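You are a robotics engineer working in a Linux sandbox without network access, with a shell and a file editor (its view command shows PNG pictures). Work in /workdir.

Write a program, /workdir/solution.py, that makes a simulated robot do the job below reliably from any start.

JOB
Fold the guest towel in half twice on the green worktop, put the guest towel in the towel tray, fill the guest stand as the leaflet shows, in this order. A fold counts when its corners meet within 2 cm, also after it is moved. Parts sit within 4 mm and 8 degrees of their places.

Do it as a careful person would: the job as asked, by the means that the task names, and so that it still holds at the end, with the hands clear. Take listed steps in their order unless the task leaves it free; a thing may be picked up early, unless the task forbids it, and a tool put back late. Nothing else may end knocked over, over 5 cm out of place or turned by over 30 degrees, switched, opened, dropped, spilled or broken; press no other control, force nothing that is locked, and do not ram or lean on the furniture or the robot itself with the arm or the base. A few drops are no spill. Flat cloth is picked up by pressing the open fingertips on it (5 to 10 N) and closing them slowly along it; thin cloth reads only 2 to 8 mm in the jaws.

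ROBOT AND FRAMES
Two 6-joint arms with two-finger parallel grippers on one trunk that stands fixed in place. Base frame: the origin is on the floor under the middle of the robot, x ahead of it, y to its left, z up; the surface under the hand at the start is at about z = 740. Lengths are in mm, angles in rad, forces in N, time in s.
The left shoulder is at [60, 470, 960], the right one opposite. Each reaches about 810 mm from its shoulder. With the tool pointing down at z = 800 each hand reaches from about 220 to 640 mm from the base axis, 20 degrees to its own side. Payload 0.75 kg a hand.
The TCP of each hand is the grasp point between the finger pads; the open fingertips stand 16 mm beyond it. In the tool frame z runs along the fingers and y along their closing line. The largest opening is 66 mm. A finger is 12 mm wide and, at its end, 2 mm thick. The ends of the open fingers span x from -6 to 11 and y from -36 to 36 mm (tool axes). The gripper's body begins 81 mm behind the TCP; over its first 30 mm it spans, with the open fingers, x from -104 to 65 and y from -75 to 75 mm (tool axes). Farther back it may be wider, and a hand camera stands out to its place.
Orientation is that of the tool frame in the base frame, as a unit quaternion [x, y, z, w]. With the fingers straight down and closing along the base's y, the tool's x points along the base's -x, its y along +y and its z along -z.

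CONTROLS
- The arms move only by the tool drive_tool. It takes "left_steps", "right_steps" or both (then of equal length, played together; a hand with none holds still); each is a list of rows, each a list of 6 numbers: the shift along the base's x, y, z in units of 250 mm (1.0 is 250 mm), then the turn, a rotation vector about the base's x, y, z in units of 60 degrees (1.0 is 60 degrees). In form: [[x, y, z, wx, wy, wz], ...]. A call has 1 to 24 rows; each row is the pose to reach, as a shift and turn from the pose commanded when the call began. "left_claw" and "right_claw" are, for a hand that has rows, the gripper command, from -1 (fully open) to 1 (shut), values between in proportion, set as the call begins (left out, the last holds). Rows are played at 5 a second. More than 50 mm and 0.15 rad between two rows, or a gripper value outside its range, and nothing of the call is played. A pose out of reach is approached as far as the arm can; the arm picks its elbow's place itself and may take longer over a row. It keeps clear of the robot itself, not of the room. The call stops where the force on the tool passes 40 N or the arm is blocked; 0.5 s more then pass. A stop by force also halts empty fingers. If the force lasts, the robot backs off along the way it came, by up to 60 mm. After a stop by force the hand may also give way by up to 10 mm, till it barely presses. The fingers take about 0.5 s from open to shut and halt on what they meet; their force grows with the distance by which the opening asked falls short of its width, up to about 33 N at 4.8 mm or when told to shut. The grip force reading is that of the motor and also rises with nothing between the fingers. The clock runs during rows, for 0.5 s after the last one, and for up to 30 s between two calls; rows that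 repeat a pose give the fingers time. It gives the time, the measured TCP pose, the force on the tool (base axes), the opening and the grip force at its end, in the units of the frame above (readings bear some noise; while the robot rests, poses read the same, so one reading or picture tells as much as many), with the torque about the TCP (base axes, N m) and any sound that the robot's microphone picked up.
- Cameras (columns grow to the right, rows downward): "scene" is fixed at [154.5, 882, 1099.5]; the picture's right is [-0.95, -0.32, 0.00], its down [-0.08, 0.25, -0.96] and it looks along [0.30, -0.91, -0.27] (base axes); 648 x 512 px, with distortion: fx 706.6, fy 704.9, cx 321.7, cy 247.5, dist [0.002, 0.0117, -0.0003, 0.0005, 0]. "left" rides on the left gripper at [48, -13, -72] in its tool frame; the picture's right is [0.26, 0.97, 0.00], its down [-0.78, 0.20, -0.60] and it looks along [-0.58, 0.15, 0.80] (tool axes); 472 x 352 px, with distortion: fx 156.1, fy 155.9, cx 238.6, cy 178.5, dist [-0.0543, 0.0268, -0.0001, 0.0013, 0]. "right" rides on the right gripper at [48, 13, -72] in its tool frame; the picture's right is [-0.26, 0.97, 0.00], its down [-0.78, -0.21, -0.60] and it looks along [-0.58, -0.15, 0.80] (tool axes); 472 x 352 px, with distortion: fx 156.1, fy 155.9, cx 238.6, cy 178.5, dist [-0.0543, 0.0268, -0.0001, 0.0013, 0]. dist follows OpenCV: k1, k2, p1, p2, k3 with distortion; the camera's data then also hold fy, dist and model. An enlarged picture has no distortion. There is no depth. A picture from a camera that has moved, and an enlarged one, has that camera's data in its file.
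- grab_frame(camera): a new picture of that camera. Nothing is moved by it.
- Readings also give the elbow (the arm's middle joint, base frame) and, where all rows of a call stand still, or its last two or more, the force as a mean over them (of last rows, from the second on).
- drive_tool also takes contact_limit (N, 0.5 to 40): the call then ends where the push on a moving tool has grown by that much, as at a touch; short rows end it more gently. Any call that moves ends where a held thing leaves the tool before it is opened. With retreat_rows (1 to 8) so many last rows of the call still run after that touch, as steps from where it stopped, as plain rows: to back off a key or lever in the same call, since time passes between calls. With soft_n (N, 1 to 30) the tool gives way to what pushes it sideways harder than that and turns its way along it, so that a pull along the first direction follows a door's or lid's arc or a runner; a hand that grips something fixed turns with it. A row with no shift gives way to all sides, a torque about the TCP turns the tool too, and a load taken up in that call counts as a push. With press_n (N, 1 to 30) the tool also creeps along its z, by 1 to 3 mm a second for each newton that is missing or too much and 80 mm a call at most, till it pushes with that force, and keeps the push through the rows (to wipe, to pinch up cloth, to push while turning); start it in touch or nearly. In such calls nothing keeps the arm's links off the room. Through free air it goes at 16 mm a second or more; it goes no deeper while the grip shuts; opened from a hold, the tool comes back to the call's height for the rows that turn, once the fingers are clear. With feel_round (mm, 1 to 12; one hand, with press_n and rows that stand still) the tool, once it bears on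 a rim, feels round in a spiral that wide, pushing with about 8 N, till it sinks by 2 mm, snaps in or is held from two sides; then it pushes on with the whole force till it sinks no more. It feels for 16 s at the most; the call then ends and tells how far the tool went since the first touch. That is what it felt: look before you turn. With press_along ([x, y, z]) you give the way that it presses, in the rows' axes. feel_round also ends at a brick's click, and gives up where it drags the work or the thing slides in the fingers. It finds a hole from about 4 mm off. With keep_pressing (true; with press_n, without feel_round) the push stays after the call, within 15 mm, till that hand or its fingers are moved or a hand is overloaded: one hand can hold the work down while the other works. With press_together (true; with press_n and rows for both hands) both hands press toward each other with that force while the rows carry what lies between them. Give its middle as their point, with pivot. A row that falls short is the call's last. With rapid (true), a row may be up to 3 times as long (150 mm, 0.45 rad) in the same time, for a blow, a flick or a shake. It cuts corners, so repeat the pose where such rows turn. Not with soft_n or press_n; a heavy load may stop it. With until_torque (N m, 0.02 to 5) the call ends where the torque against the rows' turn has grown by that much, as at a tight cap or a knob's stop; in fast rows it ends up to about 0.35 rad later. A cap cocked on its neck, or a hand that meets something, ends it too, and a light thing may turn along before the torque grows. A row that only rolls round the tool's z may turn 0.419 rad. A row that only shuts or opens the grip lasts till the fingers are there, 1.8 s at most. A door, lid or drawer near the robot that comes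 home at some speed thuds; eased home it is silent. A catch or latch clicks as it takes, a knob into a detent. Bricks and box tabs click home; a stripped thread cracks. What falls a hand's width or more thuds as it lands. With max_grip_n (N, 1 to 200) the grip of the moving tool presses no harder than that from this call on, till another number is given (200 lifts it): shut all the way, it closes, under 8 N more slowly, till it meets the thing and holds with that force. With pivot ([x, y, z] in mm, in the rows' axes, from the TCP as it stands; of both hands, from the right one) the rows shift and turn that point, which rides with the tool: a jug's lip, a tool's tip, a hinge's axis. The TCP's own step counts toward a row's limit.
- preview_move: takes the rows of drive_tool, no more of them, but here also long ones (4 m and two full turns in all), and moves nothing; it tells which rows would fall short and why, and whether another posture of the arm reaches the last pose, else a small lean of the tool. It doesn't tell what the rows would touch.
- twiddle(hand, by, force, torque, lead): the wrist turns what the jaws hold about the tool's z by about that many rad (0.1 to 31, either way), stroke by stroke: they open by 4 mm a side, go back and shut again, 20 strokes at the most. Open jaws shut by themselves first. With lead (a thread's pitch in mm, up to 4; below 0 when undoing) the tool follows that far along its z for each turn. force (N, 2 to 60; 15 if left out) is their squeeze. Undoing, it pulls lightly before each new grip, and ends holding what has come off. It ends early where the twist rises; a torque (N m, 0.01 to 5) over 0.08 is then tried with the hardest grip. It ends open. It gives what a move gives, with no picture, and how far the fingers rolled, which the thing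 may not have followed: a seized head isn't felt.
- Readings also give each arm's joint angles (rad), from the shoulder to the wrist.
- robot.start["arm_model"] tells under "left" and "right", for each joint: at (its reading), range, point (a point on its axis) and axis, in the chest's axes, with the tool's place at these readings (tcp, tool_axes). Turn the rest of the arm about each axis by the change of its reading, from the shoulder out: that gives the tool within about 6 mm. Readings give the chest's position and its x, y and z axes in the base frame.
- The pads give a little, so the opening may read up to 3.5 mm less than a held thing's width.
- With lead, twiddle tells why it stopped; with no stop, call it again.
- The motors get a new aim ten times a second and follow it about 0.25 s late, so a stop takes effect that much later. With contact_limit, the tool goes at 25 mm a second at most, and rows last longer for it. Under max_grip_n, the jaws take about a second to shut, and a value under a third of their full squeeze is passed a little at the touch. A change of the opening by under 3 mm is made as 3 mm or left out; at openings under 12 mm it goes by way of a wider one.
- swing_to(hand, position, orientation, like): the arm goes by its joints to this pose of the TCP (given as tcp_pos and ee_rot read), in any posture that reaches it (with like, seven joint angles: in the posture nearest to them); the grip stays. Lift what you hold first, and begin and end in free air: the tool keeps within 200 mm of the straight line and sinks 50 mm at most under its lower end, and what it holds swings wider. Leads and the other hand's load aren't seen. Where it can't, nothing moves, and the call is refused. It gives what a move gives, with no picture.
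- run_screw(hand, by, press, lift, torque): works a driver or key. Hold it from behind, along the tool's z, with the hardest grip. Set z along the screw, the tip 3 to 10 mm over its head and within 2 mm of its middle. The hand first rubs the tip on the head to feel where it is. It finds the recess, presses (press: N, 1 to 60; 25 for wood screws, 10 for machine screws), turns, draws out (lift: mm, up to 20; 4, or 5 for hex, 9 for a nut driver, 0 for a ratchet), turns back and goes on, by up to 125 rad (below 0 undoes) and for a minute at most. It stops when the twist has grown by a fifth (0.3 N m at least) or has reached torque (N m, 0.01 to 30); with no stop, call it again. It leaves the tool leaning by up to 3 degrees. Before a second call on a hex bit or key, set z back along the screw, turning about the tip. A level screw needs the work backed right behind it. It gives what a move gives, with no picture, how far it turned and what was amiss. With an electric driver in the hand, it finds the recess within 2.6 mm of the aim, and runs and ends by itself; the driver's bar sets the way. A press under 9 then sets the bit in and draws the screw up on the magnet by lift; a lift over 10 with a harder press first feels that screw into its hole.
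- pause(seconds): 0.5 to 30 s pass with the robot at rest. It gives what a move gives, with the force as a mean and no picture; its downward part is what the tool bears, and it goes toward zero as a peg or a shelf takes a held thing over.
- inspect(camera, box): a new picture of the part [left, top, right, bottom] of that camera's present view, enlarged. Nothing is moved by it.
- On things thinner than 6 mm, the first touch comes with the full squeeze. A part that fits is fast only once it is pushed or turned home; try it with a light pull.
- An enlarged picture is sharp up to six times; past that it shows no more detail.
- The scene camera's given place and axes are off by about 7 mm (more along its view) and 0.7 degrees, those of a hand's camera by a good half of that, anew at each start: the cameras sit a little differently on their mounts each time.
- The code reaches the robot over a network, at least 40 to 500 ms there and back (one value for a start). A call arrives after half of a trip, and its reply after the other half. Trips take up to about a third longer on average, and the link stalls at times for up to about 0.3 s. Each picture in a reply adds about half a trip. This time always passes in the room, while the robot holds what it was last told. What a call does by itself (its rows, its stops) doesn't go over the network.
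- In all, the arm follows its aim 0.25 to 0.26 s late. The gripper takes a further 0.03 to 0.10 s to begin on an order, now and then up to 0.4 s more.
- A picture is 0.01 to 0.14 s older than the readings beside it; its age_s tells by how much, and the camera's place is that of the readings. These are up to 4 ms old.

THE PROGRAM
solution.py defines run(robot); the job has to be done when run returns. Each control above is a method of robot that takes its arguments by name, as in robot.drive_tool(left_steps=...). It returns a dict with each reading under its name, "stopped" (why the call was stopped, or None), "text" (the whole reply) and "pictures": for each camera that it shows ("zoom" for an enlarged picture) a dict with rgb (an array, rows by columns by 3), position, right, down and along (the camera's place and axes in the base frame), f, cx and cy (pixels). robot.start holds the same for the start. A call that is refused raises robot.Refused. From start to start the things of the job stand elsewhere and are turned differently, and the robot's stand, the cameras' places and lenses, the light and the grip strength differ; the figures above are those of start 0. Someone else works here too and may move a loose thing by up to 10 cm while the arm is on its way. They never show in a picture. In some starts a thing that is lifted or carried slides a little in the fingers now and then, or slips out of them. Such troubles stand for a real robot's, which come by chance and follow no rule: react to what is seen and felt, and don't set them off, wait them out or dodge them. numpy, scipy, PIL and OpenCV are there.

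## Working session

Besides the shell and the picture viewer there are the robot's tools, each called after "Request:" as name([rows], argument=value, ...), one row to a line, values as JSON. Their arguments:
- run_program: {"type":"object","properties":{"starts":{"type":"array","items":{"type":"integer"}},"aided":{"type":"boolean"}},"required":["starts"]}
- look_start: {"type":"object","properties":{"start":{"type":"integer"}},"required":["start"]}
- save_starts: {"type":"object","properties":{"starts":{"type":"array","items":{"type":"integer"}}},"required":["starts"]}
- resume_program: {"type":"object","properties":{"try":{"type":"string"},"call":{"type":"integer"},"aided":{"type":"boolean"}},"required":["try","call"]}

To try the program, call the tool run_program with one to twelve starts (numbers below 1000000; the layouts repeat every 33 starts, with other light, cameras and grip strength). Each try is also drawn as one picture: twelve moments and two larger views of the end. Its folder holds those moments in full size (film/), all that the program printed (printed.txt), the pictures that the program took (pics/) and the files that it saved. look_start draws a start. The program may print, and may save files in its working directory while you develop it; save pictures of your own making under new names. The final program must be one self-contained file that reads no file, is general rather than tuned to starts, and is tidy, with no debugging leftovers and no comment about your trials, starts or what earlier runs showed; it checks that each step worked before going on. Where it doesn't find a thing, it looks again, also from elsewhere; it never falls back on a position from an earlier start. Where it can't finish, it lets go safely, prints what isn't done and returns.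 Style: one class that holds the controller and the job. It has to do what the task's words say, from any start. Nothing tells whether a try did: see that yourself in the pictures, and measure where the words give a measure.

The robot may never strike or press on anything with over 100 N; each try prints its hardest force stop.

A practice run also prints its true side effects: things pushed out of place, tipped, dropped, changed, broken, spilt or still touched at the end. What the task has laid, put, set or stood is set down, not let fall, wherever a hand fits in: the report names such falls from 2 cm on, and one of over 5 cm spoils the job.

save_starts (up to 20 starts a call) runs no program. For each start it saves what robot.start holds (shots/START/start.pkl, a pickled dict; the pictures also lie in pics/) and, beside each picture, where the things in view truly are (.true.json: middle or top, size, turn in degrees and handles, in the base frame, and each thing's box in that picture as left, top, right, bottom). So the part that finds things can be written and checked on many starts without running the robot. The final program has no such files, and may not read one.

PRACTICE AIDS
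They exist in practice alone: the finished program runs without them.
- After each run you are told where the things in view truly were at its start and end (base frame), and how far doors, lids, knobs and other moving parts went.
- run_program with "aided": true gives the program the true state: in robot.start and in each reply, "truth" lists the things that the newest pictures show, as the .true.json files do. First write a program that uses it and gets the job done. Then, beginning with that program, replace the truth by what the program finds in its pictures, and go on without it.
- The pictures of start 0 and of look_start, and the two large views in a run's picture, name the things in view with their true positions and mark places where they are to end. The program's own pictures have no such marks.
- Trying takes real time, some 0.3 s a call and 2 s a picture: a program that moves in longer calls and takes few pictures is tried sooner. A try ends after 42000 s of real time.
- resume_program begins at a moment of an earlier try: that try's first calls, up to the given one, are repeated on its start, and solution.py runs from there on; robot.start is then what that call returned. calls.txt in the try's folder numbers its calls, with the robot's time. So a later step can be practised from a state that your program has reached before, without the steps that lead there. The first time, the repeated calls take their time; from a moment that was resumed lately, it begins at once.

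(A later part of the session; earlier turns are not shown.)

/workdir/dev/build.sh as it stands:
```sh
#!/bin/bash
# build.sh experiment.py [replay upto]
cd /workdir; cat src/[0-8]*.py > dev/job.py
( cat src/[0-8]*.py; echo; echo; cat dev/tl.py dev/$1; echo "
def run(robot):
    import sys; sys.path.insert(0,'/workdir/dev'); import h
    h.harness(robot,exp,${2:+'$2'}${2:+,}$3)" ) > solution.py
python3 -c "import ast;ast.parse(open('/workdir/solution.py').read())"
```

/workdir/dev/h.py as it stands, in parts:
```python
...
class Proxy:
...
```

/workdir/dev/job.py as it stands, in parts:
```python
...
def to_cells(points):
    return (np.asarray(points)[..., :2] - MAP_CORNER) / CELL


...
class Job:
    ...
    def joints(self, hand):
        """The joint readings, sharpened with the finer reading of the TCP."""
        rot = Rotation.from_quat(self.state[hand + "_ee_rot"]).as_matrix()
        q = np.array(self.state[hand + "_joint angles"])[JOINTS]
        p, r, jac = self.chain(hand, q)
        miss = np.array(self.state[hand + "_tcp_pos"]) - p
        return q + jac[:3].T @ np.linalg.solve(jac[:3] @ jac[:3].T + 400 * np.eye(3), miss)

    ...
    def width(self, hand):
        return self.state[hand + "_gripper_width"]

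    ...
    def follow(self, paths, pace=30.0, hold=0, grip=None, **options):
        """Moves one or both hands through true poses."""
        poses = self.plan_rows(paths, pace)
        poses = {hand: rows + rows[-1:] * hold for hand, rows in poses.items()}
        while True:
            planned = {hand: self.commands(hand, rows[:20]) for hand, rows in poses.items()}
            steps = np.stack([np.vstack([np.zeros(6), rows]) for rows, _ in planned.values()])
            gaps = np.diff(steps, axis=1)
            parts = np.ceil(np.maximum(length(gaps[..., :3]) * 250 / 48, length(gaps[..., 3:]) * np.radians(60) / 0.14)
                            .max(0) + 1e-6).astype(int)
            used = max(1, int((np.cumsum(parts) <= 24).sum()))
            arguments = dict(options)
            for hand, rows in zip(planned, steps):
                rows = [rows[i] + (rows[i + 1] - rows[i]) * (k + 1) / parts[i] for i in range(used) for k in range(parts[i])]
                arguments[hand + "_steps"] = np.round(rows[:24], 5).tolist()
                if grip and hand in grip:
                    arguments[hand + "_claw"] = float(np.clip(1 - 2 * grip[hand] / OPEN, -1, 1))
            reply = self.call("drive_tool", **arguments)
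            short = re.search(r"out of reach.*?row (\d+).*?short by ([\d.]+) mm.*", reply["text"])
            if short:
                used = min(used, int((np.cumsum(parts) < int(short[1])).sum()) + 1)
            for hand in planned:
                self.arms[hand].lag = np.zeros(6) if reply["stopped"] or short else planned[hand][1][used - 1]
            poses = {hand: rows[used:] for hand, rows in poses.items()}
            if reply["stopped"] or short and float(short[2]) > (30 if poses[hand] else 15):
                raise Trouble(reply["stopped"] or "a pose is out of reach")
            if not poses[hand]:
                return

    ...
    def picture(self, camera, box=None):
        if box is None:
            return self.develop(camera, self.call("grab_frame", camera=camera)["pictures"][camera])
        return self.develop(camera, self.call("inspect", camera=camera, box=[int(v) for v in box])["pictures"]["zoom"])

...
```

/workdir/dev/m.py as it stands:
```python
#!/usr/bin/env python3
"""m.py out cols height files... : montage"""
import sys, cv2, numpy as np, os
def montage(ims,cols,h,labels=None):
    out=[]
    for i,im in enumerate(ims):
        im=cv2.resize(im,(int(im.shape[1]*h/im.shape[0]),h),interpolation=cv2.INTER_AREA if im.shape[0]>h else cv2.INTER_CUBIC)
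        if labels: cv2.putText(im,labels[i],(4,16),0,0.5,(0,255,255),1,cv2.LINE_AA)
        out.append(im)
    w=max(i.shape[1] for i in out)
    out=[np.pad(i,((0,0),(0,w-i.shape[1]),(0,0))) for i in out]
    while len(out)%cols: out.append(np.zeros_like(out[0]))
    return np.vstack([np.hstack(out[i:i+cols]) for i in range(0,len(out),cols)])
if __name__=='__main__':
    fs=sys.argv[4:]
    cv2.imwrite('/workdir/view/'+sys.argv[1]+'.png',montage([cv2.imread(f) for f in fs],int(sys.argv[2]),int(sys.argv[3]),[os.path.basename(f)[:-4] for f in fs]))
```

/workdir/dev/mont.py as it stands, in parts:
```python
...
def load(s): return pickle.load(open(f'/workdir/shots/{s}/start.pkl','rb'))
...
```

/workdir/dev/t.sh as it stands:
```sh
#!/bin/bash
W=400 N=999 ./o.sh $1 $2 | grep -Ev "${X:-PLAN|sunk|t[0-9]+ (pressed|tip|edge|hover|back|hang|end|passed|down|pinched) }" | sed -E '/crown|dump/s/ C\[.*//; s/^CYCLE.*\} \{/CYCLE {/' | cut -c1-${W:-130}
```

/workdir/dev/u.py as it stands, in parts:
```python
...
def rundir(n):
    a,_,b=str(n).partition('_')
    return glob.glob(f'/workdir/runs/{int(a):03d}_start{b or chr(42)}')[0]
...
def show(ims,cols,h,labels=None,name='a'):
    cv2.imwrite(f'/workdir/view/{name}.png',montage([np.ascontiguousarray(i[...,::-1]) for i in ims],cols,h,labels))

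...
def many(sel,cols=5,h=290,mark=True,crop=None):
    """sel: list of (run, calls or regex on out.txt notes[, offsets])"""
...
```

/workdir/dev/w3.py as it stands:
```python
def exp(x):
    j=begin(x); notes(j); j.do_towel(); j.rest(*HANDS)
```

```bash
cd /workdir/dev; cp -r ../src ../src37; cat sl.py rp.py; sed -n 1,200p u.py | head -70; grep -n -A28 '^9[01][0-9] ' ../runs/037_start7/out.txt | tail -40 | cut -c1-170
```

```text
from u import *
import sys,re
for r in sys.argv[1:]:
    r,a,b=r.split(':')
    m=re.search(r'mid=\[(-?[\d.]+),(-?[\d.]+),740\] way=([\d.]+)',open(rundir(r)+'/out.txt').read()); mid=np.array([float(m[1]),float(m[2]),740]); R=Rot.from_rotvec([0,0,float(m[3])]).as_matrix()
    st,log=pickle.load(open(rundir(r)+'/log.pkl','rb')); last=None
    for i,l in enumerate(log):
        t=[t for t in l[2].get('truth') or [] if t['name']=='guest towel']
        if t and int(a)<=i+1<=int(b):
            c=((np.array(t[0]['own_corners'])-mid)@R).round().astype(int).tolist()
            if c!=last: print(r,i+1,l[0],c)
            last=c
"""offline replay of solution.py's exp on a logged run"""
import sys,importlib.util,numpy as np,cv2,io,contextlib
sys.path.insert(0,'/workdir/dev'); import h
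def sol():
    sp=importlib.util.spec_from_file_location('sol','/workdir/solution.py'); S=importlib.util.module_from_spec(sp); sp.loader.exec_module(S); return S
def replay(run,upto=None,quiet=True,fn='exp'):
    S=sol(); x=h.Proxy(None,run,upto)
    with contextlib.redirect_stdout(io.StringIO() if quiet else sys.stdout):
        try: getattr(S,fn)(x)
        except h.EndOfLog: pass
    return x,S
def top(x,s,r=230,k=1.0,c=None):
    """rectified picture with corners"""
    from u import proj
    l=x.log[s['i']-1]; p=list(h.unstrip(l[2])['pictures'].values())[0]
    c=s['o'].points.mean(0) if c is None else c
    g=np.stack(np.meshgrid(c[1]+r-np.arange(int(2*r*k))/k,c[0]+r-np.arange(int(2*r*k))/k),-1)[...,::-1]
    P=np.dstack([g,np.full(g.shape[:2],744)]); uv=proj(p,P.reshape(-1,3),s['rot'],s['pos']).reshape(g.shape).astype(np.float32)
    im=cv2.remap(p['rgb'],uv,None,cv2.INTER_CUBIC); f=lambda P:tuple(int(v) for v in np.round([(c[1]+r-P[1])*k,(c[0]+r-P[0])*k]))
    for n,P in enumerate(s['c']): cv2.circle(im,f(P),3,(0,255,255),1); cv2.putText(im,str(n),f(P+[0,-4,0]),0,0.45,(0,255,255),1)
    for q in s.get('cs',[]):
        if q.flaw<12:
            for e,n in zip(q.edges,q.runs): cv2.line(im,f(q.tip),f(q.tip+e*n),(0,0,255),1)
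            cv2.putText(im,'%.1f'%q.flaw,f(q.tip-q.inward*22+[0,10,0]),0,0.45,(255,255,255),1)
    return im
if __name__=='__main__': replay(sys.argv[1],int(sys.argv[2]) if len(sys.argv)>2 else None,False)
import pickle, numpy as np, cv2, glob, json, sys
from scipy.spatial.transform import Rotation as Rot
from m import montage
np.set_printoptions(suppress=True,precision=2,linewidth=200)
def rundir(n):
    a,_,b=str(n).partition('_')
    return glob.glob(f'/workdir/runs/{int(a):03d}_start{b or chr(42)}')[0]
from h import unstrip, rundir
np.set_printoptions(precision=2)
def loadlog(n):
    st,log=pickle.load(open(rundir(n)+'/log.pkl','rb')); return unstrip(st),[(l[0],l[1],unstrip(l[2]),l[3],l[4]) for l in log]
def pics(n):
    st,log=loadlog(n); out=[]
    for i,l in enumerate(log):
        for c,p in l[2].get('pictures',{}).items():
            out.append(dict(i=i+1,cam=l[1].get('camera',c),p=p,state=l[4],truth=l[2].get('truth')))
    return out
def truth0(s):
    T={}
    for c in ['scene','left','right']:
        for t in json.load(open(f'/workdir/shots/{s%33}/pics/000_{c}.true.json'))['things']:
            T.setdefault(t['name'],{}).update(t)
    return T
def proj(p,P,R=None,c=None):
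    if R is None: R=np.array([p['right'],p['down'],p['along']]); c=p['position']
    q=(np.atleast_2d(P)-c)@R.T; z=np.maximum(q[:,2],1); x=q[:,0]/z; y=q[:,1]/z
    if 'dist' in p:
        k1,k2,p1,p2,k3=p['dist']; r=np.minimum(x*x+y*y,6); f=1+k1*r+k2*r*r+k3*r**3
        x,y=x*f+2*p1*x*y+p2*(r+2*x*x),y*f+p1*(r+2*y*y)+2*p2*x*y
    return np.c_[p['f']*x+p['cx'],p.get('fy',p['f'])*y+p['cy']]
def circ(c,r,z,n=40):
    a=np.linspace(0,2*np.pi,n); return np.c_[c[0]+r*np.cos(a),c[1]+r*np.sin(a),np.full(n,z)]
def rect(c,sz,yaw,z,n=8):
    a=np.radians(yaw); M=np.array([[np.cos(a),np.sin(a)],[-np.sin(a),np.cos(a)]])
    k=np.array([[1,1],[1,-1],[-1,-1],[-1,1],[1,1]])*np.array(sz[:2])/2
    k=np.vstack([np.linspace(k[i],k[i+1],n) for i in range(4)])
    return np.c_[k@M+np.array(c[:2]),np.full(len(k),z)]
def wires(T):
    W=[]
    for n,t in T.items():
        if n in('guest towel','leaflet'): continue
        if n=='green worktop': W.append(rect(t['top'],t['size'],t['yaw'],740,40)); continue
        if n=='towel tray':
            W.append(rect(t.get('top',t.get('centre')),[210,270],t['yaw'],765)); continue
        if n in('guest stand','wrapped guest soap'): W.append(rect(t['centre'],t['size'],t['yaw'],t['foot_top_z'][1]))
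        else: W.append(circ(t['centre'],t['size'][0]/2,t['foot_top_z'][1]))
    return W
def draw(im,p,W,col=(255,0,255),R=None,c=None,s=1):
    for w in W: cv2.polylines(im,[np.round(np.clip((proj(p,w,R,c)+.5)*s-.5,-3000,3000)*8).astype(np.int32)],False,col,1,cv2.LINE_AA,3)
    return im
def show(ims,cols,h,labels=None,name='a'):
    cv2.imwrite(f'/workdir/view/{name}.png',montage([np.ascontiguousarray(i[...,::-1]) for i in ims],cols,h,labels))

def film(run,sel=None,cols=5,h=300,mark=True,name='a'):
    ims=[];lab=[]
    for r in ([run] if isinstance(run,(str,int)) else run):
      for k,q in enumerate(pics(r)):
        if sel is not None and not (sel(q) if callable(sel) else q['i'] in sel): continue
        im=q['p']['rgb'].copy(); t=[t for t in q['truth'] or [] if t['name']=='guest towel']
        if t and mark:
            for k,uv in enumerate(proj(q['p'],np.array(t[0]['own_corners']))):
                if np.abs(uv).max()<2000: cv2.circle(im,tuple(uv.astype(int)),3,(0,255,255),1); cv2.putText(im,str(k),tuple(uv.astype(int)+4),0,0.6,(0,255,255),2)
        ims.append(im); lab.append(f"{r}:{q['i']}")
    show(ims,cols,h,lab,name)

def many(sel,cols=5,h=290,mark=True,crop=None):
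    """sel: list of (run, calls or regex on out.txt notes[, offsets])"""
    import re
    ims=[];lab=[]
    for r,s,*o in sel:
190:901 t1486 tip [-19,-40,-14] 277
191:903 t1489 tip [-17,-44,-13] 275
192:908 t1494 took 272 l1.8{2:[59,22,-37]} r0{0:[4,-15,36],3:[-16,-24,27]}
193-TROUBLE 908 the fingers miss the hanging towel
194:916 t1520 down  C[[22,-67,3],[149,7,3],[178,-7,3],[7,-100,3]]
195-  STOP 921 row 10 (left hand): the arm was blocked; the commanded pose is n
196-Traceback (most recent call last):
197-  File "solution.py", line 1818, in do_towel
198-    return self.stow(self.fold_twice(self.open_out()))
199-                                     ~~~~~~~~~~~~~^^
200-  File "solution.py", line 1652, in open_out
201-    self.lay_diagonal(*self.take_diagonal())
202-                       ~~~~~~~~~~~~~~~~~~^^
203-  File "solution.py", line 1593, in take_diagonal
204-    drop = self.take_lowest_point(hand)
205-  File "solution.py", line 1573, in take_lowest_point
206-    raise Trouble("the fingers miss the hanging towel")
207-RuntimeError: the fingers miss the hanging towel
208-
209-During handling of the above exception, another exception occurred:
210-
211-Traceback (most recent call last):
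212-  File "/workdir/dev/h.py", line 52, in harness
213-    try: fn(x)
214-         ~~^^^
215-  File "solution.py", line 1874, in exp
216-    j=begin(x); notes(j); j.do_towel(); j.rest(*HANDS)
217-                          ~~~~~~~~~~^^
218-  File "solution.py", line 1823, in do_towel
219-    self.survey()
220-    ~~~~~~~~~~~^^
221-  File "solution.py", line 895, in survey
222-    views += self.look_from(*stations)
```

```bash
cd /workdir/dev; cat > jl.py <<'E'
from u import *
for r in sys.argv[1:]:
    r,a,b=r.split(':'); st,log=pickle.load(open(rundir(r)+'/log.pkl','rb'))
    for i in range(int(a),int(b)+1):
        l=log[i-1]
        if l[0] in('grab_frame','inspect'): continue
        s=l[4]; print(i,*['%s%s q%s w%.0f'%(h[0],np.round(s[h+'_tcp_pos']).astype(int).tolist(),np.round(s[h+'_joint angles'],1)[[0,1,3,4,5,6]].tolist(),s[h+'_gripper_width']) for h in('left','right') if h+'_steps' in l[1] or l[1].get('hand')==h],(s.get('stopped') or '')[11:60],[t[t.index('(row'):][:90] for t in l[2]['text'].split('\n') if 'out of reach' in t and '(row' in t] or '')
E
python3 jl.py 37_7:895:921 | sed 's/, /,/g'; ./tt.sh 37 | cut -c1-330
```

```text
895 l[386,72,1214] q[0.9,-0.1,1.8,-2.7,0.0,2.8] w2  ["(row 1: the arm can't take that pose from this posture; short by 3.0 mm and 0.105 rad)"]
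896 r[340,-83,989] q[0.6,0.3,2.1,1.9,1.2,-2.5] w66  
898 r[354,-40,983] q[0.6,0.4,2.0,2.0,1.1,-2.4] w66  
900 r[439,-21,981] q[0.6,0.6,1.6,1.8,1.1,-2.2] w66  
902 r[405,-63,951] q[0.5,0.5,1.8,1.9,1.2,-2.4] w66  
904 r[410,-3,957] q[0.6,0.6,1.7,1.9,1.1,-2.4] w66  
905 r[411,-3,958] q[0.6,0.6,1.7,1.9,1.1,-2.4] w0  
909 r[290,-431,1014] q[0.2,-0.5,2.2,-0.1,1.4,0.2] w66  
910 r[292,-433,1005] q[0.2,-0.4,2.2,-0.1,1.3,0.2] w66  
911 l[389,60,1216] q[0.9,-0.1,1.8,-2.8,0.0,2.8] w2  ["(row 1: the arm can't take that pose from this posture; short by 6.0 mm and 0.017 rad)"]
912 l[427,-170,1126] q[1.0,0.8,0.5,-3.1,-0.6,3.1] w2  
913 l[583,0,890] q[0.7,0.9,0.8,-3.1,-0.6,3.1] w2  
914 l[583,-1,890] q[0.7,0.9,0.8,-3.1,-0.6,3.1] w66  
915 l[274,418,935] q[0.2,-0.4,2.4,-3.1,-1.0,3.1] w66  
917 l[288,444,985] q[0.1,-0.5,2.3,-3.1,-1.2,3.1] w66  
921 l[322,440,995] q[0.1,-0.4,2.2,-3.1,-1.1,3.1] w66 r[370,-90,980] q[0.9,0.3,1.5,-0.1,1.1,0.3] w66 row 10 (left hand): the arm was blocked; the comm 

037_start0S@77 
  370 446 cr@173 [321, 212] dump@193 S@225 sh@230 [201,300] e16 sh@267 [150,199] e15 st@291 [208,146] e21 
037_start1
  420 cr@188 [205] S@199 dump@209 sh@247 [203,300] e18 sh@284 [147,198] e12 st@308 [206,142] e15 
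037_start10
  401 cr@195 [377] 434 cr@232 [206, 361] dump@252 sh@290 [202,302] e18 sh@327 [153,199] e18 st@352 [211,149] e24 
037_start12
  428 458 cr@176 [221, 344] dump@196 dump@204 dump@212 dump@220 dump@228 !228 the towel's hem doesn't lie flat 
  330x 320 448 cr@315 [] cr@318 [] cr@321 [] !321 no second corner is to be had 
  350 430 cr@398 [347, 193] dump@418 !418 the towel's hem doesn't lie flat 
  278 STOP@464slipl  
  190 473 cr@545 [376, 231] dump@566 sh@604 [199,303] e13 sh@642 [149,197] e14 st@668 [208,148] e49 
037_start18
 Trying again: the red miniature has turned in the fingers
  439 cr@200 [229, 366, 491, 238] dump@220 dump@228 dump@236 dump@244 dump@252 !256 the fingers don't get hold of the hem 
  345 456 cr@327 [330, 194, 245, 462] dump@347 sh@383 [200,305] e15 !383 the towel's corners don't meet 
  298 432 cr@453 [221] dump@475 !475 the towel's hem doesn't lie flat 
  337 448 cr@551 [252] cr@554 [] dump@574 sh@610 [202,305] e16 sh@647 [149,197] e24 st@671 [203,146] e17 
037_start2
  392 420x 432x 407 cr@180 [342] 455x 448x 436 cr@245 [370, 196] dump@265 sh@302 [203,300] e16 sh@341 [150,201] e17 st@364 [205,149] e32 
037_start3
  420x 409 429 cr@185 [337] 441 cr@220 [207, 353] dump@240 sh@276 [200,302] e17 sh@314 [154,199] e25 st@336 [205,148] e27 
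037_start4
  388 !151 the hanging towel isn't to be seen 
  426 458 cr@225 [198, 348] dump@245 sh@291 [168,325] e36 !291 the towel's corners don't meet 
  300 464x 426 cr@377 [333, 215] dump@398 sh@435 [200,304] e18 sh@472 [151,199] e17 st@496 [214,145] e23 
037_start5
 Trying again: the cotton pot has been moved
 Trying again: the cotton pot has been moved
 LEFT STANDING ['soap']
  426 cr@139 [] cr@142 [] cr@145 [] !145 no second corner is to be had 
 LEFT STANDING ['soap']
  370 445x 442 cr@236 [352, 220] dump@258 !258 the towel's hem doesn't lie flat 
 LEFT STANDING ['soap']
  289 S@312 416 cr@335 [349] 446 cr@370 [223] dump@390 sh@426 [202,315] e17 sh@465 [152,199] e21 st@488 [205,148] e33 
037_start6
  391 !144 the towel's lowest point isn't to be m 
  405 S@196 421 cr@218 [198, 356] S@233 dump@238 !238 the towel's hem doesn't lie flat 
  358 471x 420 cr@329 [342] 372 404x 386x 358x 387x 359x !438 the fingers miss the hanging towel 
  358 423 cr@509 [219, 330] dump@529 S@556 sh@567 [201,317] e23 sh@606 [150,201] e16 st@630 [213,146] e28 
037_start7
 LEFT STANDING ['soap']
  400 cr@156 [] cr@159 [] cr@162 [354] 438 cr@197 [354, 186] dump@217 sh@252 [203,306] e19 !284 the lower corners don't lie flat 
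 LEFT STANDING ['soap']
  227 284 397 cr@380 [316] 436 cr@415 [345] 357 439x 440x 432x 438x 430x !523 the fingers miss the hanging towel 
 LEFT STANDING ['soap']
  315 413 cr@597 [194, 353] dump@617 sh@653 [199,299] e21 !684 the lower corners don't lie flat 
 LEFT STANDING ['soap']
  222 322x 302x 271 272 303x 283x S@846 S@847 S@848 278x 275x 272x !908 the fingers miss the hanging towel STOP@921 row 10 (left hand): the arm was blocked; the commanded pose 
 Traceback (most recent call last):
   File "solution.py",line 1818,in do_towel
     return self.stow(self.fold_twice(self.open_out()))
                                      ~~~~~~~~~~~~~^^
   File "solution.py",line 1652,in open_out
     self.lay_diagonal(*self.take_diagonal())
                        ~~~~~~~~~~~~~~~~~~^^
   File "solution.py",line 1593,in take_diagonal
     drop = self.take_lowest_point(hand)
   File "solution.py",line 1573,in take_lowest_point
     raise Trouble("the fingers miss the hanging towel")
 RuntimeError: the fingers miss the hanging towel
 
 During handling of the above exception,another exception occurred:
 
 Traceback (most recent call last):
   File "/workdir/dev/h.py",line 52,in harness
     try: fn(x)
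          ~~^^^
   File "solution.py",line 1874,in exp
     j=begin(x); notes(j); j.do_towel(); j.rest(*HANDS)
                           ~~~~~~~~~~^^
   File "solution.py",line 1823,in do_towel
     self.survey()
     ~~~~~~~~~~~^^
   File "solution.py",line 895,in survey
     views += self.look_from(*stations)
              ~~~~~~~~~~~~~~^^^^^^^^^^^
   File "solution.py",line 877,in look_from
     self.travel({hand: (np.array(pos,float),tool_axes(*angles)) for hand,(pos,*angles) in zip(HANDS,(left,right))},
     ~~~~~~~~~~~^^^^^^^^^^^^^^^^^^^^^^^^^^^^^^^^^^^^^^^^^^^^^^^^^^^^^^^^^^^^^^^^^^^^^^^^^^^^^^^^^^^^^^^^^^^^^^^^^^^^^^^^^^
   File "solution.py",line 425,in travel
     self.follow({hand: way + way[-1:] * (count - len(way)) for hand,way in routes.items()},
     ~~~~~~~~~~~^^^^^^^^^^^^^^^^^^^^^^^^^^^^^^^^^^^^^^^^^^^^^^^^^^^^^^^^^^^^^^^^^^^^^^^^^^^^^
   File "solution.py",line 387,in follow
     raise Trouble(reply["stopped"] or "a pose is out of reach")
 RuntimeError: stopped in row 10 (left hand): the arm was blocked; the commanded pose is now the measured one
037_start8S@78 S@79 S@80 
 Trying again: a pose is out of reach
 Trying again: a pose is out of reach
 Trying again: a pose is out of reach
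 Trying again: a pose is out of reach
 Trying again: a pose is out of reach
 Trying again: a pose is out of reach
 Trying again: a pose is out of reach
 Trying again: a pose is out of reach
 Trying again: a pose is out of reach
 Trying again: a pose is out of reach
 Trying again: a pose is out of reach
 Trying again: a pose is out of reach
 Traceback (most recent call last):
   File "/workdir/dev/h.py",line 52,in harness
     try: fn(x)
          ~~^^^
   File "solution.py",line 1874,in exp
     j=begin(x); notes(j); j.do_towel(); j.rest(*HANDS)
                           ~~~~~~~~~~^^
   File "solution.py",line 1815,in do_towel
     self.clear_bench()
     ~~~~~~~~~~~~~~~~^^
   File "solution.py",line 1393,in clear_bench
     self.bring(thing,lambda: self.out_of_the_way(self.place_of(thing)[0],thing,0),
     ~~~~~~~~~~^^^^^^^^^^^^^^^^^^^^^^^^^^^^^^^^^^^^^^^^^^^^^^^^^^^^^^^^^^^^^^^^^^^^^^^
   File "solution.py",line 1337,in bring
     raise Trouble(f"the {thing.name} doesn't get to its place")
 RuntimeError: the pot lid doesn't get to its place
```

```bash
cd /workdir/dev; python3 -c "
from u import *
many([('37_12',[186,196,418]),('37_12',[194,195]),('37_18',[220,218,219,475,383]),('37_5',[258,139]),('37_6',[238]),('37_12',[315]),('37_4',[291])],5,280)"; for k in "12 19[0-9]|20[0-9]|41[0-9]" "18 22[0-9]|383|475" "5 258|139" "6 238" "4 2[4-9][0-9]"; do set -- $k; grep -E "^($2) " ../runs/037_start$1/out.txt | cut -c1-220; echo; done
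```

```text
196 t274 dump [[[439,-214],3.1],[[687,-134],4.8],[[553,135],6.3],[[438,-216],2.1],[[678,-109],3.2],[[352,63],5.3]] C[[163,124,18],[131,-144,25],[-103,-99,3],[-13,152,3]]
200 t279 hover [[-25,169],[-106,-96]] C[[163,124,18],[131,-144,25],[-103,-99,3],[-13,152,3]]
204 t282 dump [[[439,-213],3.1],[[691,-131],6.2],[[552,135],6.5],[[438,-216],2.2],[[678,-109],3.1],[[352,67],6.1]] C[[163,124,18],[131,-144,25],[-103,-99,3],[-13,152,3]]
208 t286 hover [[-24,169],[-105,-96]] C[[163,124,18],[131,-144,25],[-103,-99,3],[-13,152,3]]
410 t572 edge  C[[-182,-136,427],[-179,126,425],[-188,101,126],[-149,-104,55]]
418 t585 dump [[[475,-177],3.0],[[467,84],9.4],[[638,-144],11],[[633,19],11],[[379,36],13],[[476,-180],1.9],[[651,-90],5.0],[[379,59],12]] C[[84,-123,14],[83,132,3],[-8,126,5],[-52,-89,3]]

220 t373 dump [[[268,-32],3.5],[[474,95],6.8],[[433,-280],9.9],[[641,-114],2.7],[[255,-9],8.1],[[605,-57],8.7]] C[[72,129,9],[49,-139,9],[-80,-142,3],[-82,135,3]]
224 t378 hover [[-102,132],None] C[[72,129,9],[49,-139,9],[-80,-142,3],[-82,135,3]]
228 t382 dump [[[268,-31],3.7],[[474,96],7.1],[[433,-279],9.5],[[642,-113],2.7],[[254,-8],9.1],[[606,-57],9.3]] C[[72,129,9],[49,-139,9],[-80,-142,3],[-82,135,3]]
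383 t620 sheet {mid=[446,-73,740] way=0.65 siz=[200,305] fil=0.82} C[[-80,126,11],[-64,-147,7],[-69,-138,3],[-82,141,3]]
475 t775 dump [[[394,-227],10],[[606,-164],15],[[382,-209],4.8],[[580,-146],11],[[585,-57],12]] C[[77,-36,22],[-86,-82,3],[83,-132,10],[87,119,40]]

139 t209 crown [[140,8.8],[109,9.4],[121,11]] C[[129,171,71],[86,114,3],[16,-140,36],[-43,-141,3]]
258 t385 dump [[[408,-15],3.4],[[423,-288],7.1],[[607,6],13],[[415,-275],3.2],[[646,-126],3.8],[[410,-17],3.9],[[421,31],15]] C[[-72,-122,3],[46,97,3],[76,115,16],[68,-129,10]]

238 t348 dump [[[336,32],2.6],[[411,69],3.0],[[393,-247],7.8],[[516,116],10],[[634,-117],2.4],[[337,32],3.1],[[382,-232],3.9],[[443,107],9.5]] C[[-81,-105,3],[-22,151,3],[61,147,3],[61,-123,9]]

245 t364 dump [[[544,129],3.0],[[467,-251],7.2],[[460,-242],2.7],[[692,-100],3.7],[[305,3],5.3]] C[[-65,-128,3],[-60,149,3],[78,132,14],[68,-142,8]]
249 t369 hover [[-88,152],[-96,-126]] C[[-65,-128,3],[-60,149,3],[78,132,14],[68,-142,8]]
255 t377 pressed [[1,-0.2,-1.6],[2.7,0,-0.1]]
260 t380 pinched  l5.3{1:[20,1,18]} r4.9{0:[23,1,15]}
263 t387 hang  C[[-170,-147,399],[-174,120,384],[-171,118,61],[-156,-157,67]]
269 t396 back [None,None] C[[-23,-134,55],[-22,137,55],[-8,154,4],[-25,-125,3]]
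273 t399 back [None,[-24,-123]] C[[19,-136,57],[13,135,64],[-8,154,4],[-24,-124,3]]
277 t401 back [[-10,154],[-25,-123]] C[[60,-136,67],[55,135,77],[-8,154,4],[-24,-124,3]]
281 t404 back [[-9,156],[-25,-122]] C[[13,-131,22],[25,138,28],[-8,154,3],[-24,-124,3]]
285 t407 end  C[[1,-130,6],[21,138,14],[-8,154,4],[-25,-124,3]]
291 t412 sheet {mid=[518,-61,740] way=0.59 siz=[168,325] fil=0.84} C[[11,-132,7],[14,141,20],[-7,153,3],[-25,-125,3]]
294 t419 down  C[[11,-132,7],[14,141,20],[-7,153,3],[-25,-125,3]]
```

View /workdir/view/a.png

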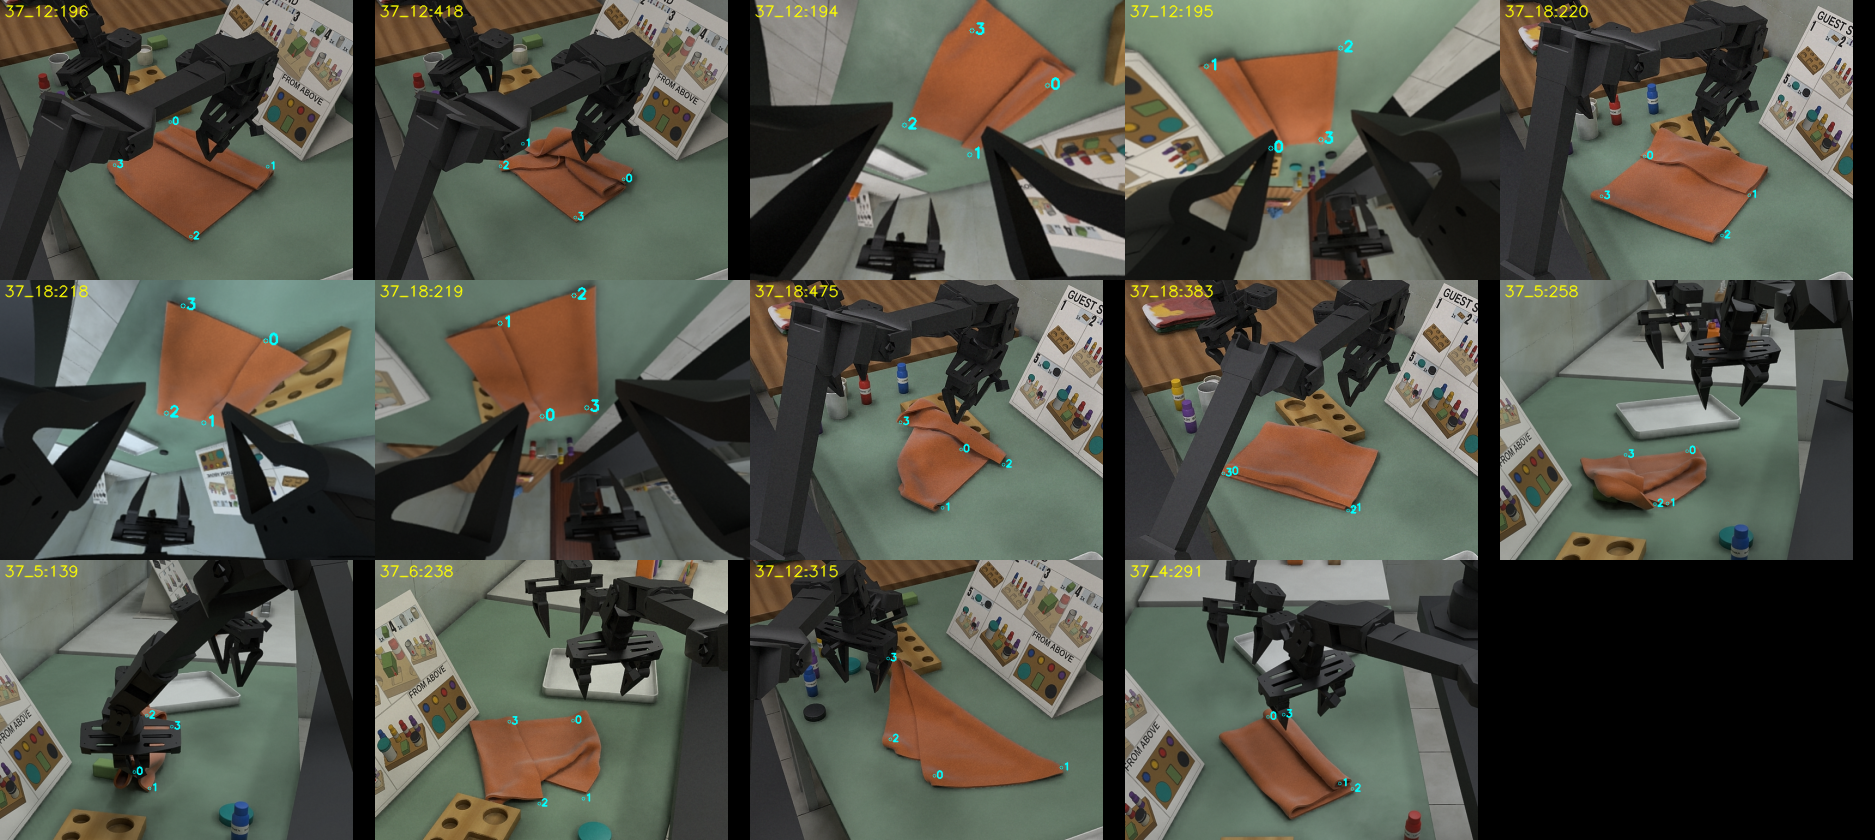

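```bash
cd /workdir/dev; sed -n 1,80p ../src/20_vision.py; ./build.sh w3.py; cat > tm.py <<'E'
import sys,numpy as np,cv2,h,rp,io,contextlib,pickle
from u import show
run=sys.argv[1]; want=eval(sys.argv[2])
S=rp.sol(); x=h.Proxy(None,run,max(want)+1); ims=[];lab=[]; to=S.Job.towel_outline; keep=[]
pal=np.array([(0,120,0),(220,220,220),(150,255,0),(0,200,200),(0,0,255),(160,0,200),(255,0,0),(255,140,0),(140,100,40),(255,255,0),(40,40,40),(0,0,0)],np.uint8)
def f(j,view,z=S.CLOTH):
    o=to(j,view,z)
    if len(x.log) in want:
        ims.append(pal[view.labels]); c=S.to_cells(j.bench.middle).astype(int); m=np.dstack([o.mask*255,o.hidden*120,o.hidden*120]).astype(np.uint8)[max(c[0]-130,0):c[0]+130,c[1]-130:c[1]+130][::-1,::-1]; ims.append(m); lab.extend([str(len(x.log))]*2)
    return o
S.Job.towel_outline=f
with contextlib.redirect_stdout(io.StringIO()):
    try: S.exp(x)
    except h.EndOfLog: pass
show(ims,4,300,lab)
E
time python3 tm.py 37_18 '[218,219,223,224,381,382]'
```

```text
    # ------------------------------------------------------------------ pictures

    def picture(self, camera, box=None):
        if box is None:
            return self.develop(camera, self.call("grab_frame", camera=camera)["pictures"][camera])
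        return self.develop(camera, self.call("inspect", camera=camera, box=[int(v) for v in box])["pictures"]["zoom"])

    def develop(self, camera, picture):
        """A picture without distortion, its colours named, with what places its camera."""
        focal = np.array([picture["f"], picture.get("fy", picture["f"])])
        view = Bag(camera=camera, focal=focal, centre=np.array([picture["cx"], picture["cy"]]), jitter=np.zeros(6),
                   told_pos=np.array(picture["position"], float), seen=set(),
                   told_rot=turn(rotvec(np.array([picture[axis] for axis in ("right", "down", "along")]))))
        rgb = picture["rgb"].astype(np.float32)
        if "dist" in picture:
            matrix = np.array([[focal[0], 0, view.centre[0]], [0, focal[1], view.centre[1]], [0, 0, 1]])
            rgb = cv2.undistort(rgb, matrix, np.array(picture["dist"], float))
        light = np.log(cv2.GaussianBlur(rgb, (0, 0), 0.8) + 3)
        tone = np.dstack([light[..., 0] - light[..., 1], light[..., 2] - light[..., 1], light.mean(2)])
        green = self.worktop_green(view, tone)
        view.tone = tone - green
        view.labels = self.name_colours(view.tone)
        red, mid, blue = np.exp(light - np.r_[green[0], 0, green[1]] - green[2]).astype(np.float32).transpose(2, 0, 1)
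        view.mix = np.dstack([red - mid, blue - mid, (red + mid + blue) / 3])
        view.lever = np.zeros((6, len(self.estimate)))
        if camera in HANDS:
            view.joints = self.joints(camera)
            view.pivot, view.tool, jac = self.chain(camera, view.joints)
            view.told_pos += view.tool @ self.arms[camera].mount
            view.lever[:, CAMERA_SLOTS[camera]] = self.error_model(view.tool, jac)
        else:
            view.pivot = view.told_pos
            view.lever[:, CAMERA_SLOTS[camera]] = np.eye(6)
        return self.aim(view)

    def aim(self, view, estimate=None):
        error = view.lever @ (self.estimate if estimate is None else estimate) + view.jitter
        spin = turn(error[3:])
        view.rot, view.pos = view.told_rot @ spin.T, view.pivot + error[:3] + spin @ (view.told_pos - view.pivot)
        return view

    def worktop_green(self, view, tone):
        """The worktop's tone in this picture. At first it is the commonest one in front of the robot."""
        if view.camera not in self.green:
            told = Bag(pos=view.told_pos, rot=view.told_rot, focal=view.focal, centre=view.centre)
            grid = np.stack(np.meshgrid(np.arange(300, 620, 12.0), np.arange(-400, 400, 12.0), TABLE), -1)[:, :, 0]
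            tones = sample(tone, project(told, grid)).reshape(-1, 3)
            tones = tones[tones[:, 2] > 3.9]
            self.green[view.camera] = tones[(length(tones[:, None, :2] - tones[:, :2]) < 0.04).sum(1).argmax()]
        tones, green = tone[::3, ::3].reshape(-1, 3), self.green[view.camera]
        for reach in (0.7, 0.5, 0.5):
            alike = (np.abs(tones - green) < (0.05, 0.05, reach)).all(1)
            if alike.mean() > 0.04:
                green = np.median(tones[alike], 0)
        return green

    @staticmethod
    def name_colours(tone):
        hue = tone[..., :2]
        gaps = []
        for first, last in np.array(list(COLOURS.values()), np.float32):
            along = np.clip((hue - first) @ (last - first) / ((last - first) ** 2).sum(), 0, 1)
            gaps.append(((hue - first - along[..., None] * (last - first)) ** 2).sum(-1))
        labels = np.argmin(gaps, 0).astype(np.uint8)
        limit = np.select([labels == LABEL["pale"], labels == LABEL["green"]], [-0.42, -0.95], -1.5)
        dark = tone[..., 2] < limit
        labels[dark] = LABEL["dark"]
        patches, _ = ndimage.label(cv2.morphologyEx(dark.astype(np.uint8), cv2.MORPH_OPEN, np.ones((4, 4))))
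        rim = np.unique(np.r_[patches[1], patches[-2], patches[:, 1], patches[:, -2]])
        labels[grow(np.isin(patches, rim[rim > 0]), 1.5)] = LABEL["hidden"]
        return labels

    @staticmethod
    def from_above(view, z=TABLE):
        """The picture's colour labels on the map, as if all lay at height z."""
        ground = np.c_[view.rot[:, :2] * CELL, view.rot @ (at(MAP_CORNER, z) - view.pos)]
        seen = np.indices(MAP_SHAPE).transpose(1, 2, 0) @ ground[:, :2].T + ground[:, 2]
        pixels = seen[..., :2] / np.maximum(seen[..., 2:], 1e-3) * view.focal + view.centre
        return sample(view.labels, np.clip(pixels, -9, 9000), outside=LABEL["hidden"])
real	0m37.201s
user	0m39.479s
sys	0m0.347s
```

View /workdir/view/a.png

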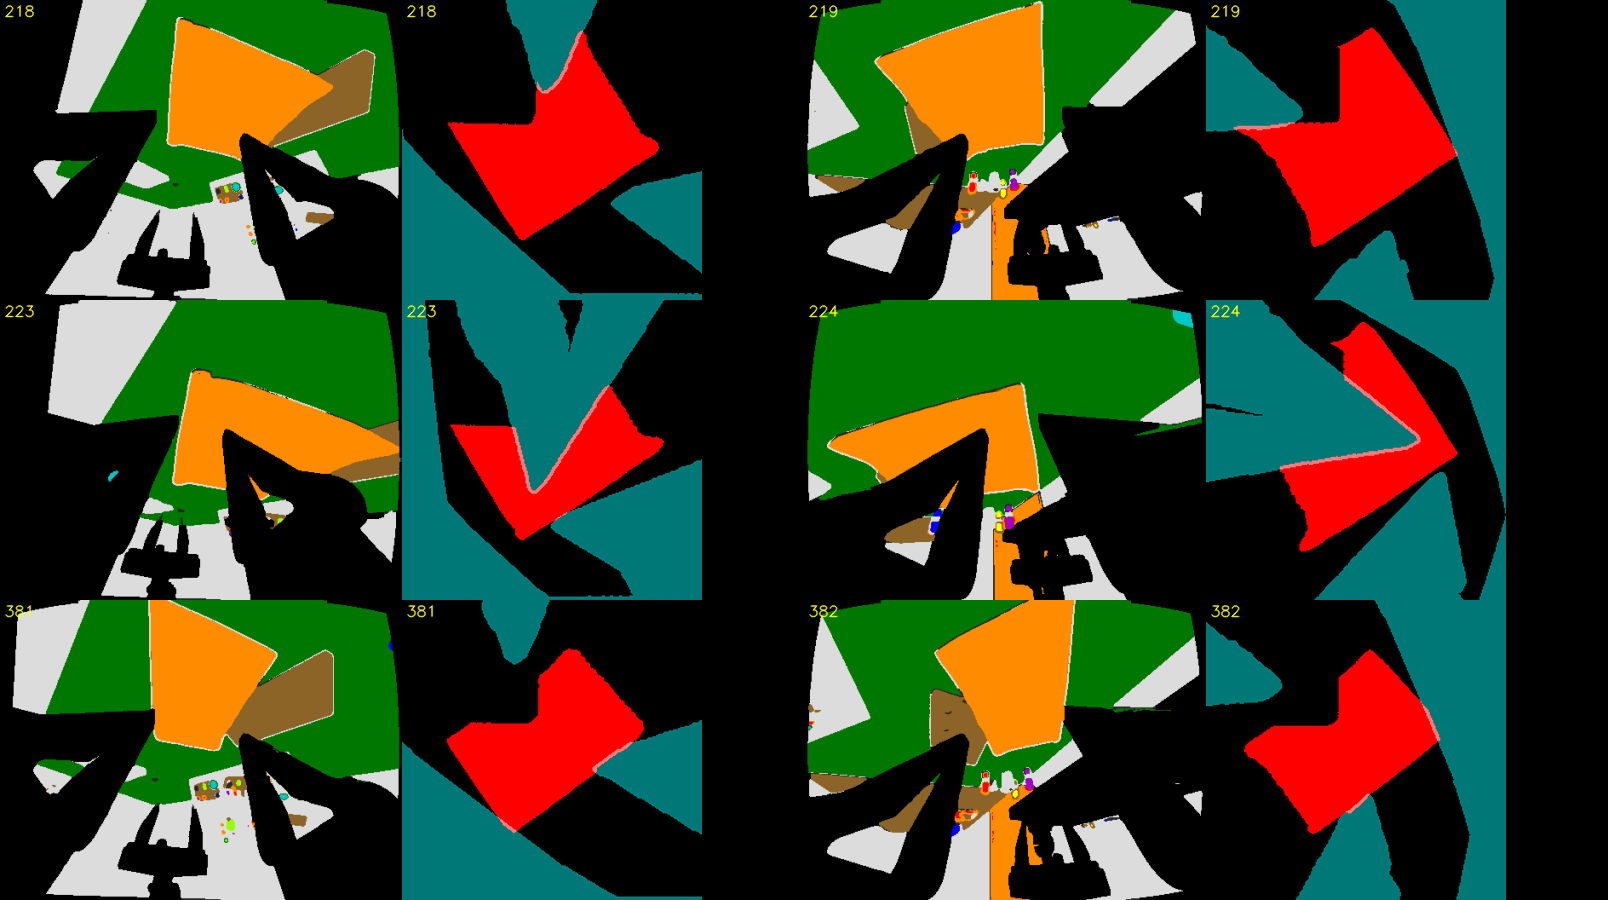

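```bash
cd /workdir/dev; python3 jl.py 37_8:66:80 | sed 's/, /,/g'; head -20 ../runs/037_start8/out.txt | cut -c1-200; cat lay.py; grep -h SHORT ../runs/037_start[0-6]/out.txt | cut -c1-170
```

```text
67 r[326,17,790] q[1.1,0.7,1.5,-0.1,0.6,0.1] w66  
69 r[326,17,786] q[1.1,0.7,1.5,-0.1,0.6,0.1] w66  
70 r[325,17,784] q[1.1,0.7,1.5,-0.1,0.6,0.1] w66  
71 r[323,12,761] q[1.1,0.8,1.5,-0.1,0.6,0.1] w66  
72 r[325,15,763] q[1.1,0.8,1.5,-0.1,0.5,0.1] w66  
73 r[326,16,763] q[1.1,0.8,1.5,-0.1,0.5,0.1] w48  
74 r[258,86,864] q[1.2,0.7,1.2,0.0,0.9,-0.2] w48  
76 r[254,83,779] q[1.2,0.8,1.3,0.0,0.6,-0.3] w48  
78 r[252,82,771] q[1.2,0.8,1.3,0.0,0.6,-0.3] w48  ["(row 3: the arm would meet the robot's body; short by 5.0 mm and 0.0 rad)"]
79 r[252,82,771] q[1.2,0.8,1.3,0.0,0.6,-0.3] w48  ["(row 1: the arm would meet the robot's body; short by 14.0 mm and 0.017 rad)"]
80 r[252,82,771] q[1.2,0.8,1.3,0.0,0.6,-0.3] w48  ["(row 1: the arm would meet the robot's body; short by 12.0 mm and 0.017 rad)"]
PLAN 23.6 yellow miniature left 13.7 0.33 None
   sunk -0.1
PLAN 52.9 red miniature left 12.8 0.44 None
   sunk -0.2
PLAN 79.7 pot lid right 14.2 0.33 None
  SHORT 78 ["r(row 3: the arm would meet the robot's body; short by 5.0 mm and 0.0 rad)"]
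  SHORT 79 ["r(row 1: the arm would meet the robot's body; short by 14.0 mm and 0.017 rad)"]
  SHORT 80 ["r(row 1: the arm would meet the robot's body; short by 12.0 mm and 0.017 rad)"]
  SHORT 81 ["r(row 1: the arm would meet the robot's body; short by 15.0 mm and 0.0 rad)"]
  SHORT 82 ["r(row 1: the arm would meet the robot's body; short by 14.0 mm and 0.0 rad)"]
  SHORT 83 ["r(row 1: the arm would meet the robot's body; short by 12.0 mm and 0.017 rad)"]
Trying again: a pose is out of reach
PLAN 111.1 pot lid right 14.2 0.34 None
Trying again: a pose is out of reach
PLAN 119.3 pot lid right 14.2 0.34 None
Trying again: a pose is out of reach
PLAN 128.0 pot lid right 14.2 0.34 None
Trying again: a pose is out of reach
PLAN 138.4 pot lid right 14.2 0.34 None
Trying again: a pose is out of reach
"""bench and parking plans on all layouts from the truth"""
import ov,h,u,numpy as np,cv2,sys,pickle,time
S=ov.load('/workdir/solution.py'); ims=[]
def world(s):
    j=S.Job(h.Proxy(None,'29_14')); T=u.truth0(s)
    for n,t in j.things.items():
        tt=T.get(h.NAME.get(n,n))
        if tt: j.assume(t,S.Bag(pos=S.at(tt.get('centre',tt.get('top')),740),yaw=np.radians(tt['yaw'])),1)
    P=lambda p:S.paint(S.MAP_SHAPE,[S.to_cells(p)[:,::-1]])
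    w=T.get('green worktop') or dict(top=[602,-197],size=[1320,730],yaw=-90); top=P(u.rect(w['top'],w['size'],w['yaw'],740)); leaf=np.zeros(S.MAP_SHAPE,bool)
    l=T.get('leaflet'); c=l['centre'] if l else np.array(T['guest stand']['centre'])+[200,-100,0]
    leaf=(S.MAP_POINTS[...,0]>c[0]-65)&(abs(S.MAP_POINTS[...,1]-c[1])<150)
    t=T['guest towel']
    j.ground=S.Bag(margin=S.ndimage.distance_transform_edt(np.pad(top&~leaf,1))[1:-1,1:-1]*2,towel=P(np.array(t['corners']+t['own_corners'])),leaflet=S.ndimage.maximum_filter(np.cumsum(leaf,0)*4,(13,15)).clip(0,270))
    return j
if __name__=='__main__':
  for s in range(33):
    j=world(s); t0=time.time(); j.bench=j.choose_bench(); out=[]
    def bring(t,done,choose):
        for k in range(3):
            if done(): return
            p=choose()
            if p.merit<-10: out.append(t.name+' FAIL'); t.known=False; return
            j.assume(t,p.goal,1); out.append('%s%s%d%s'%(t.name[:3],p.hand[0].upper(),p.merit,'' if p.goal.pos[1]>j.bench.middle[1] else '*'))
    j.bring=bring; j.clear_bench(); print(s,S.fmt(j.bench),' '.join(out),'%.0fs'%(time.time()-t0))
  SHORT 77 ["r(row 1: the arm would meet the robot's body; short by 0.0 mm and 0.0 rad)"]
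  SHORT 225 ['r(row 1: joint 6 at its end ; short by 25.0 mm and 0.052 rad)']
  SHORT 199 ['r(row 4: joint 5 at its end ; short by 7.0 mm and 0.0 rad)']
  SHORT 312 ["r(row 1: the arm can't take that pose from this posture; short by 0.0 mm and 0.05"]
  SHORT 196 ["r(row 1: the arm can't take that pose from this posture; short by 0.0 mm and 0.05"]
  SHORT 233 ['r(row 1: the arm is stretched; short by 0.0 mm and 0.052 rad)']
  SHORT 556 ['r(row 3: joint 6 at its end ; short by 10.0 mm and 0.0 rad)']
  SHORT 557 ['r(row 1: joint 6 at its end ; short by 10.0 mm and 0.0 rad)']
  SHORT 562 ['r(row 2: joint 6 at its end ; short by 9.0 mm and 0.017 rad)']
```

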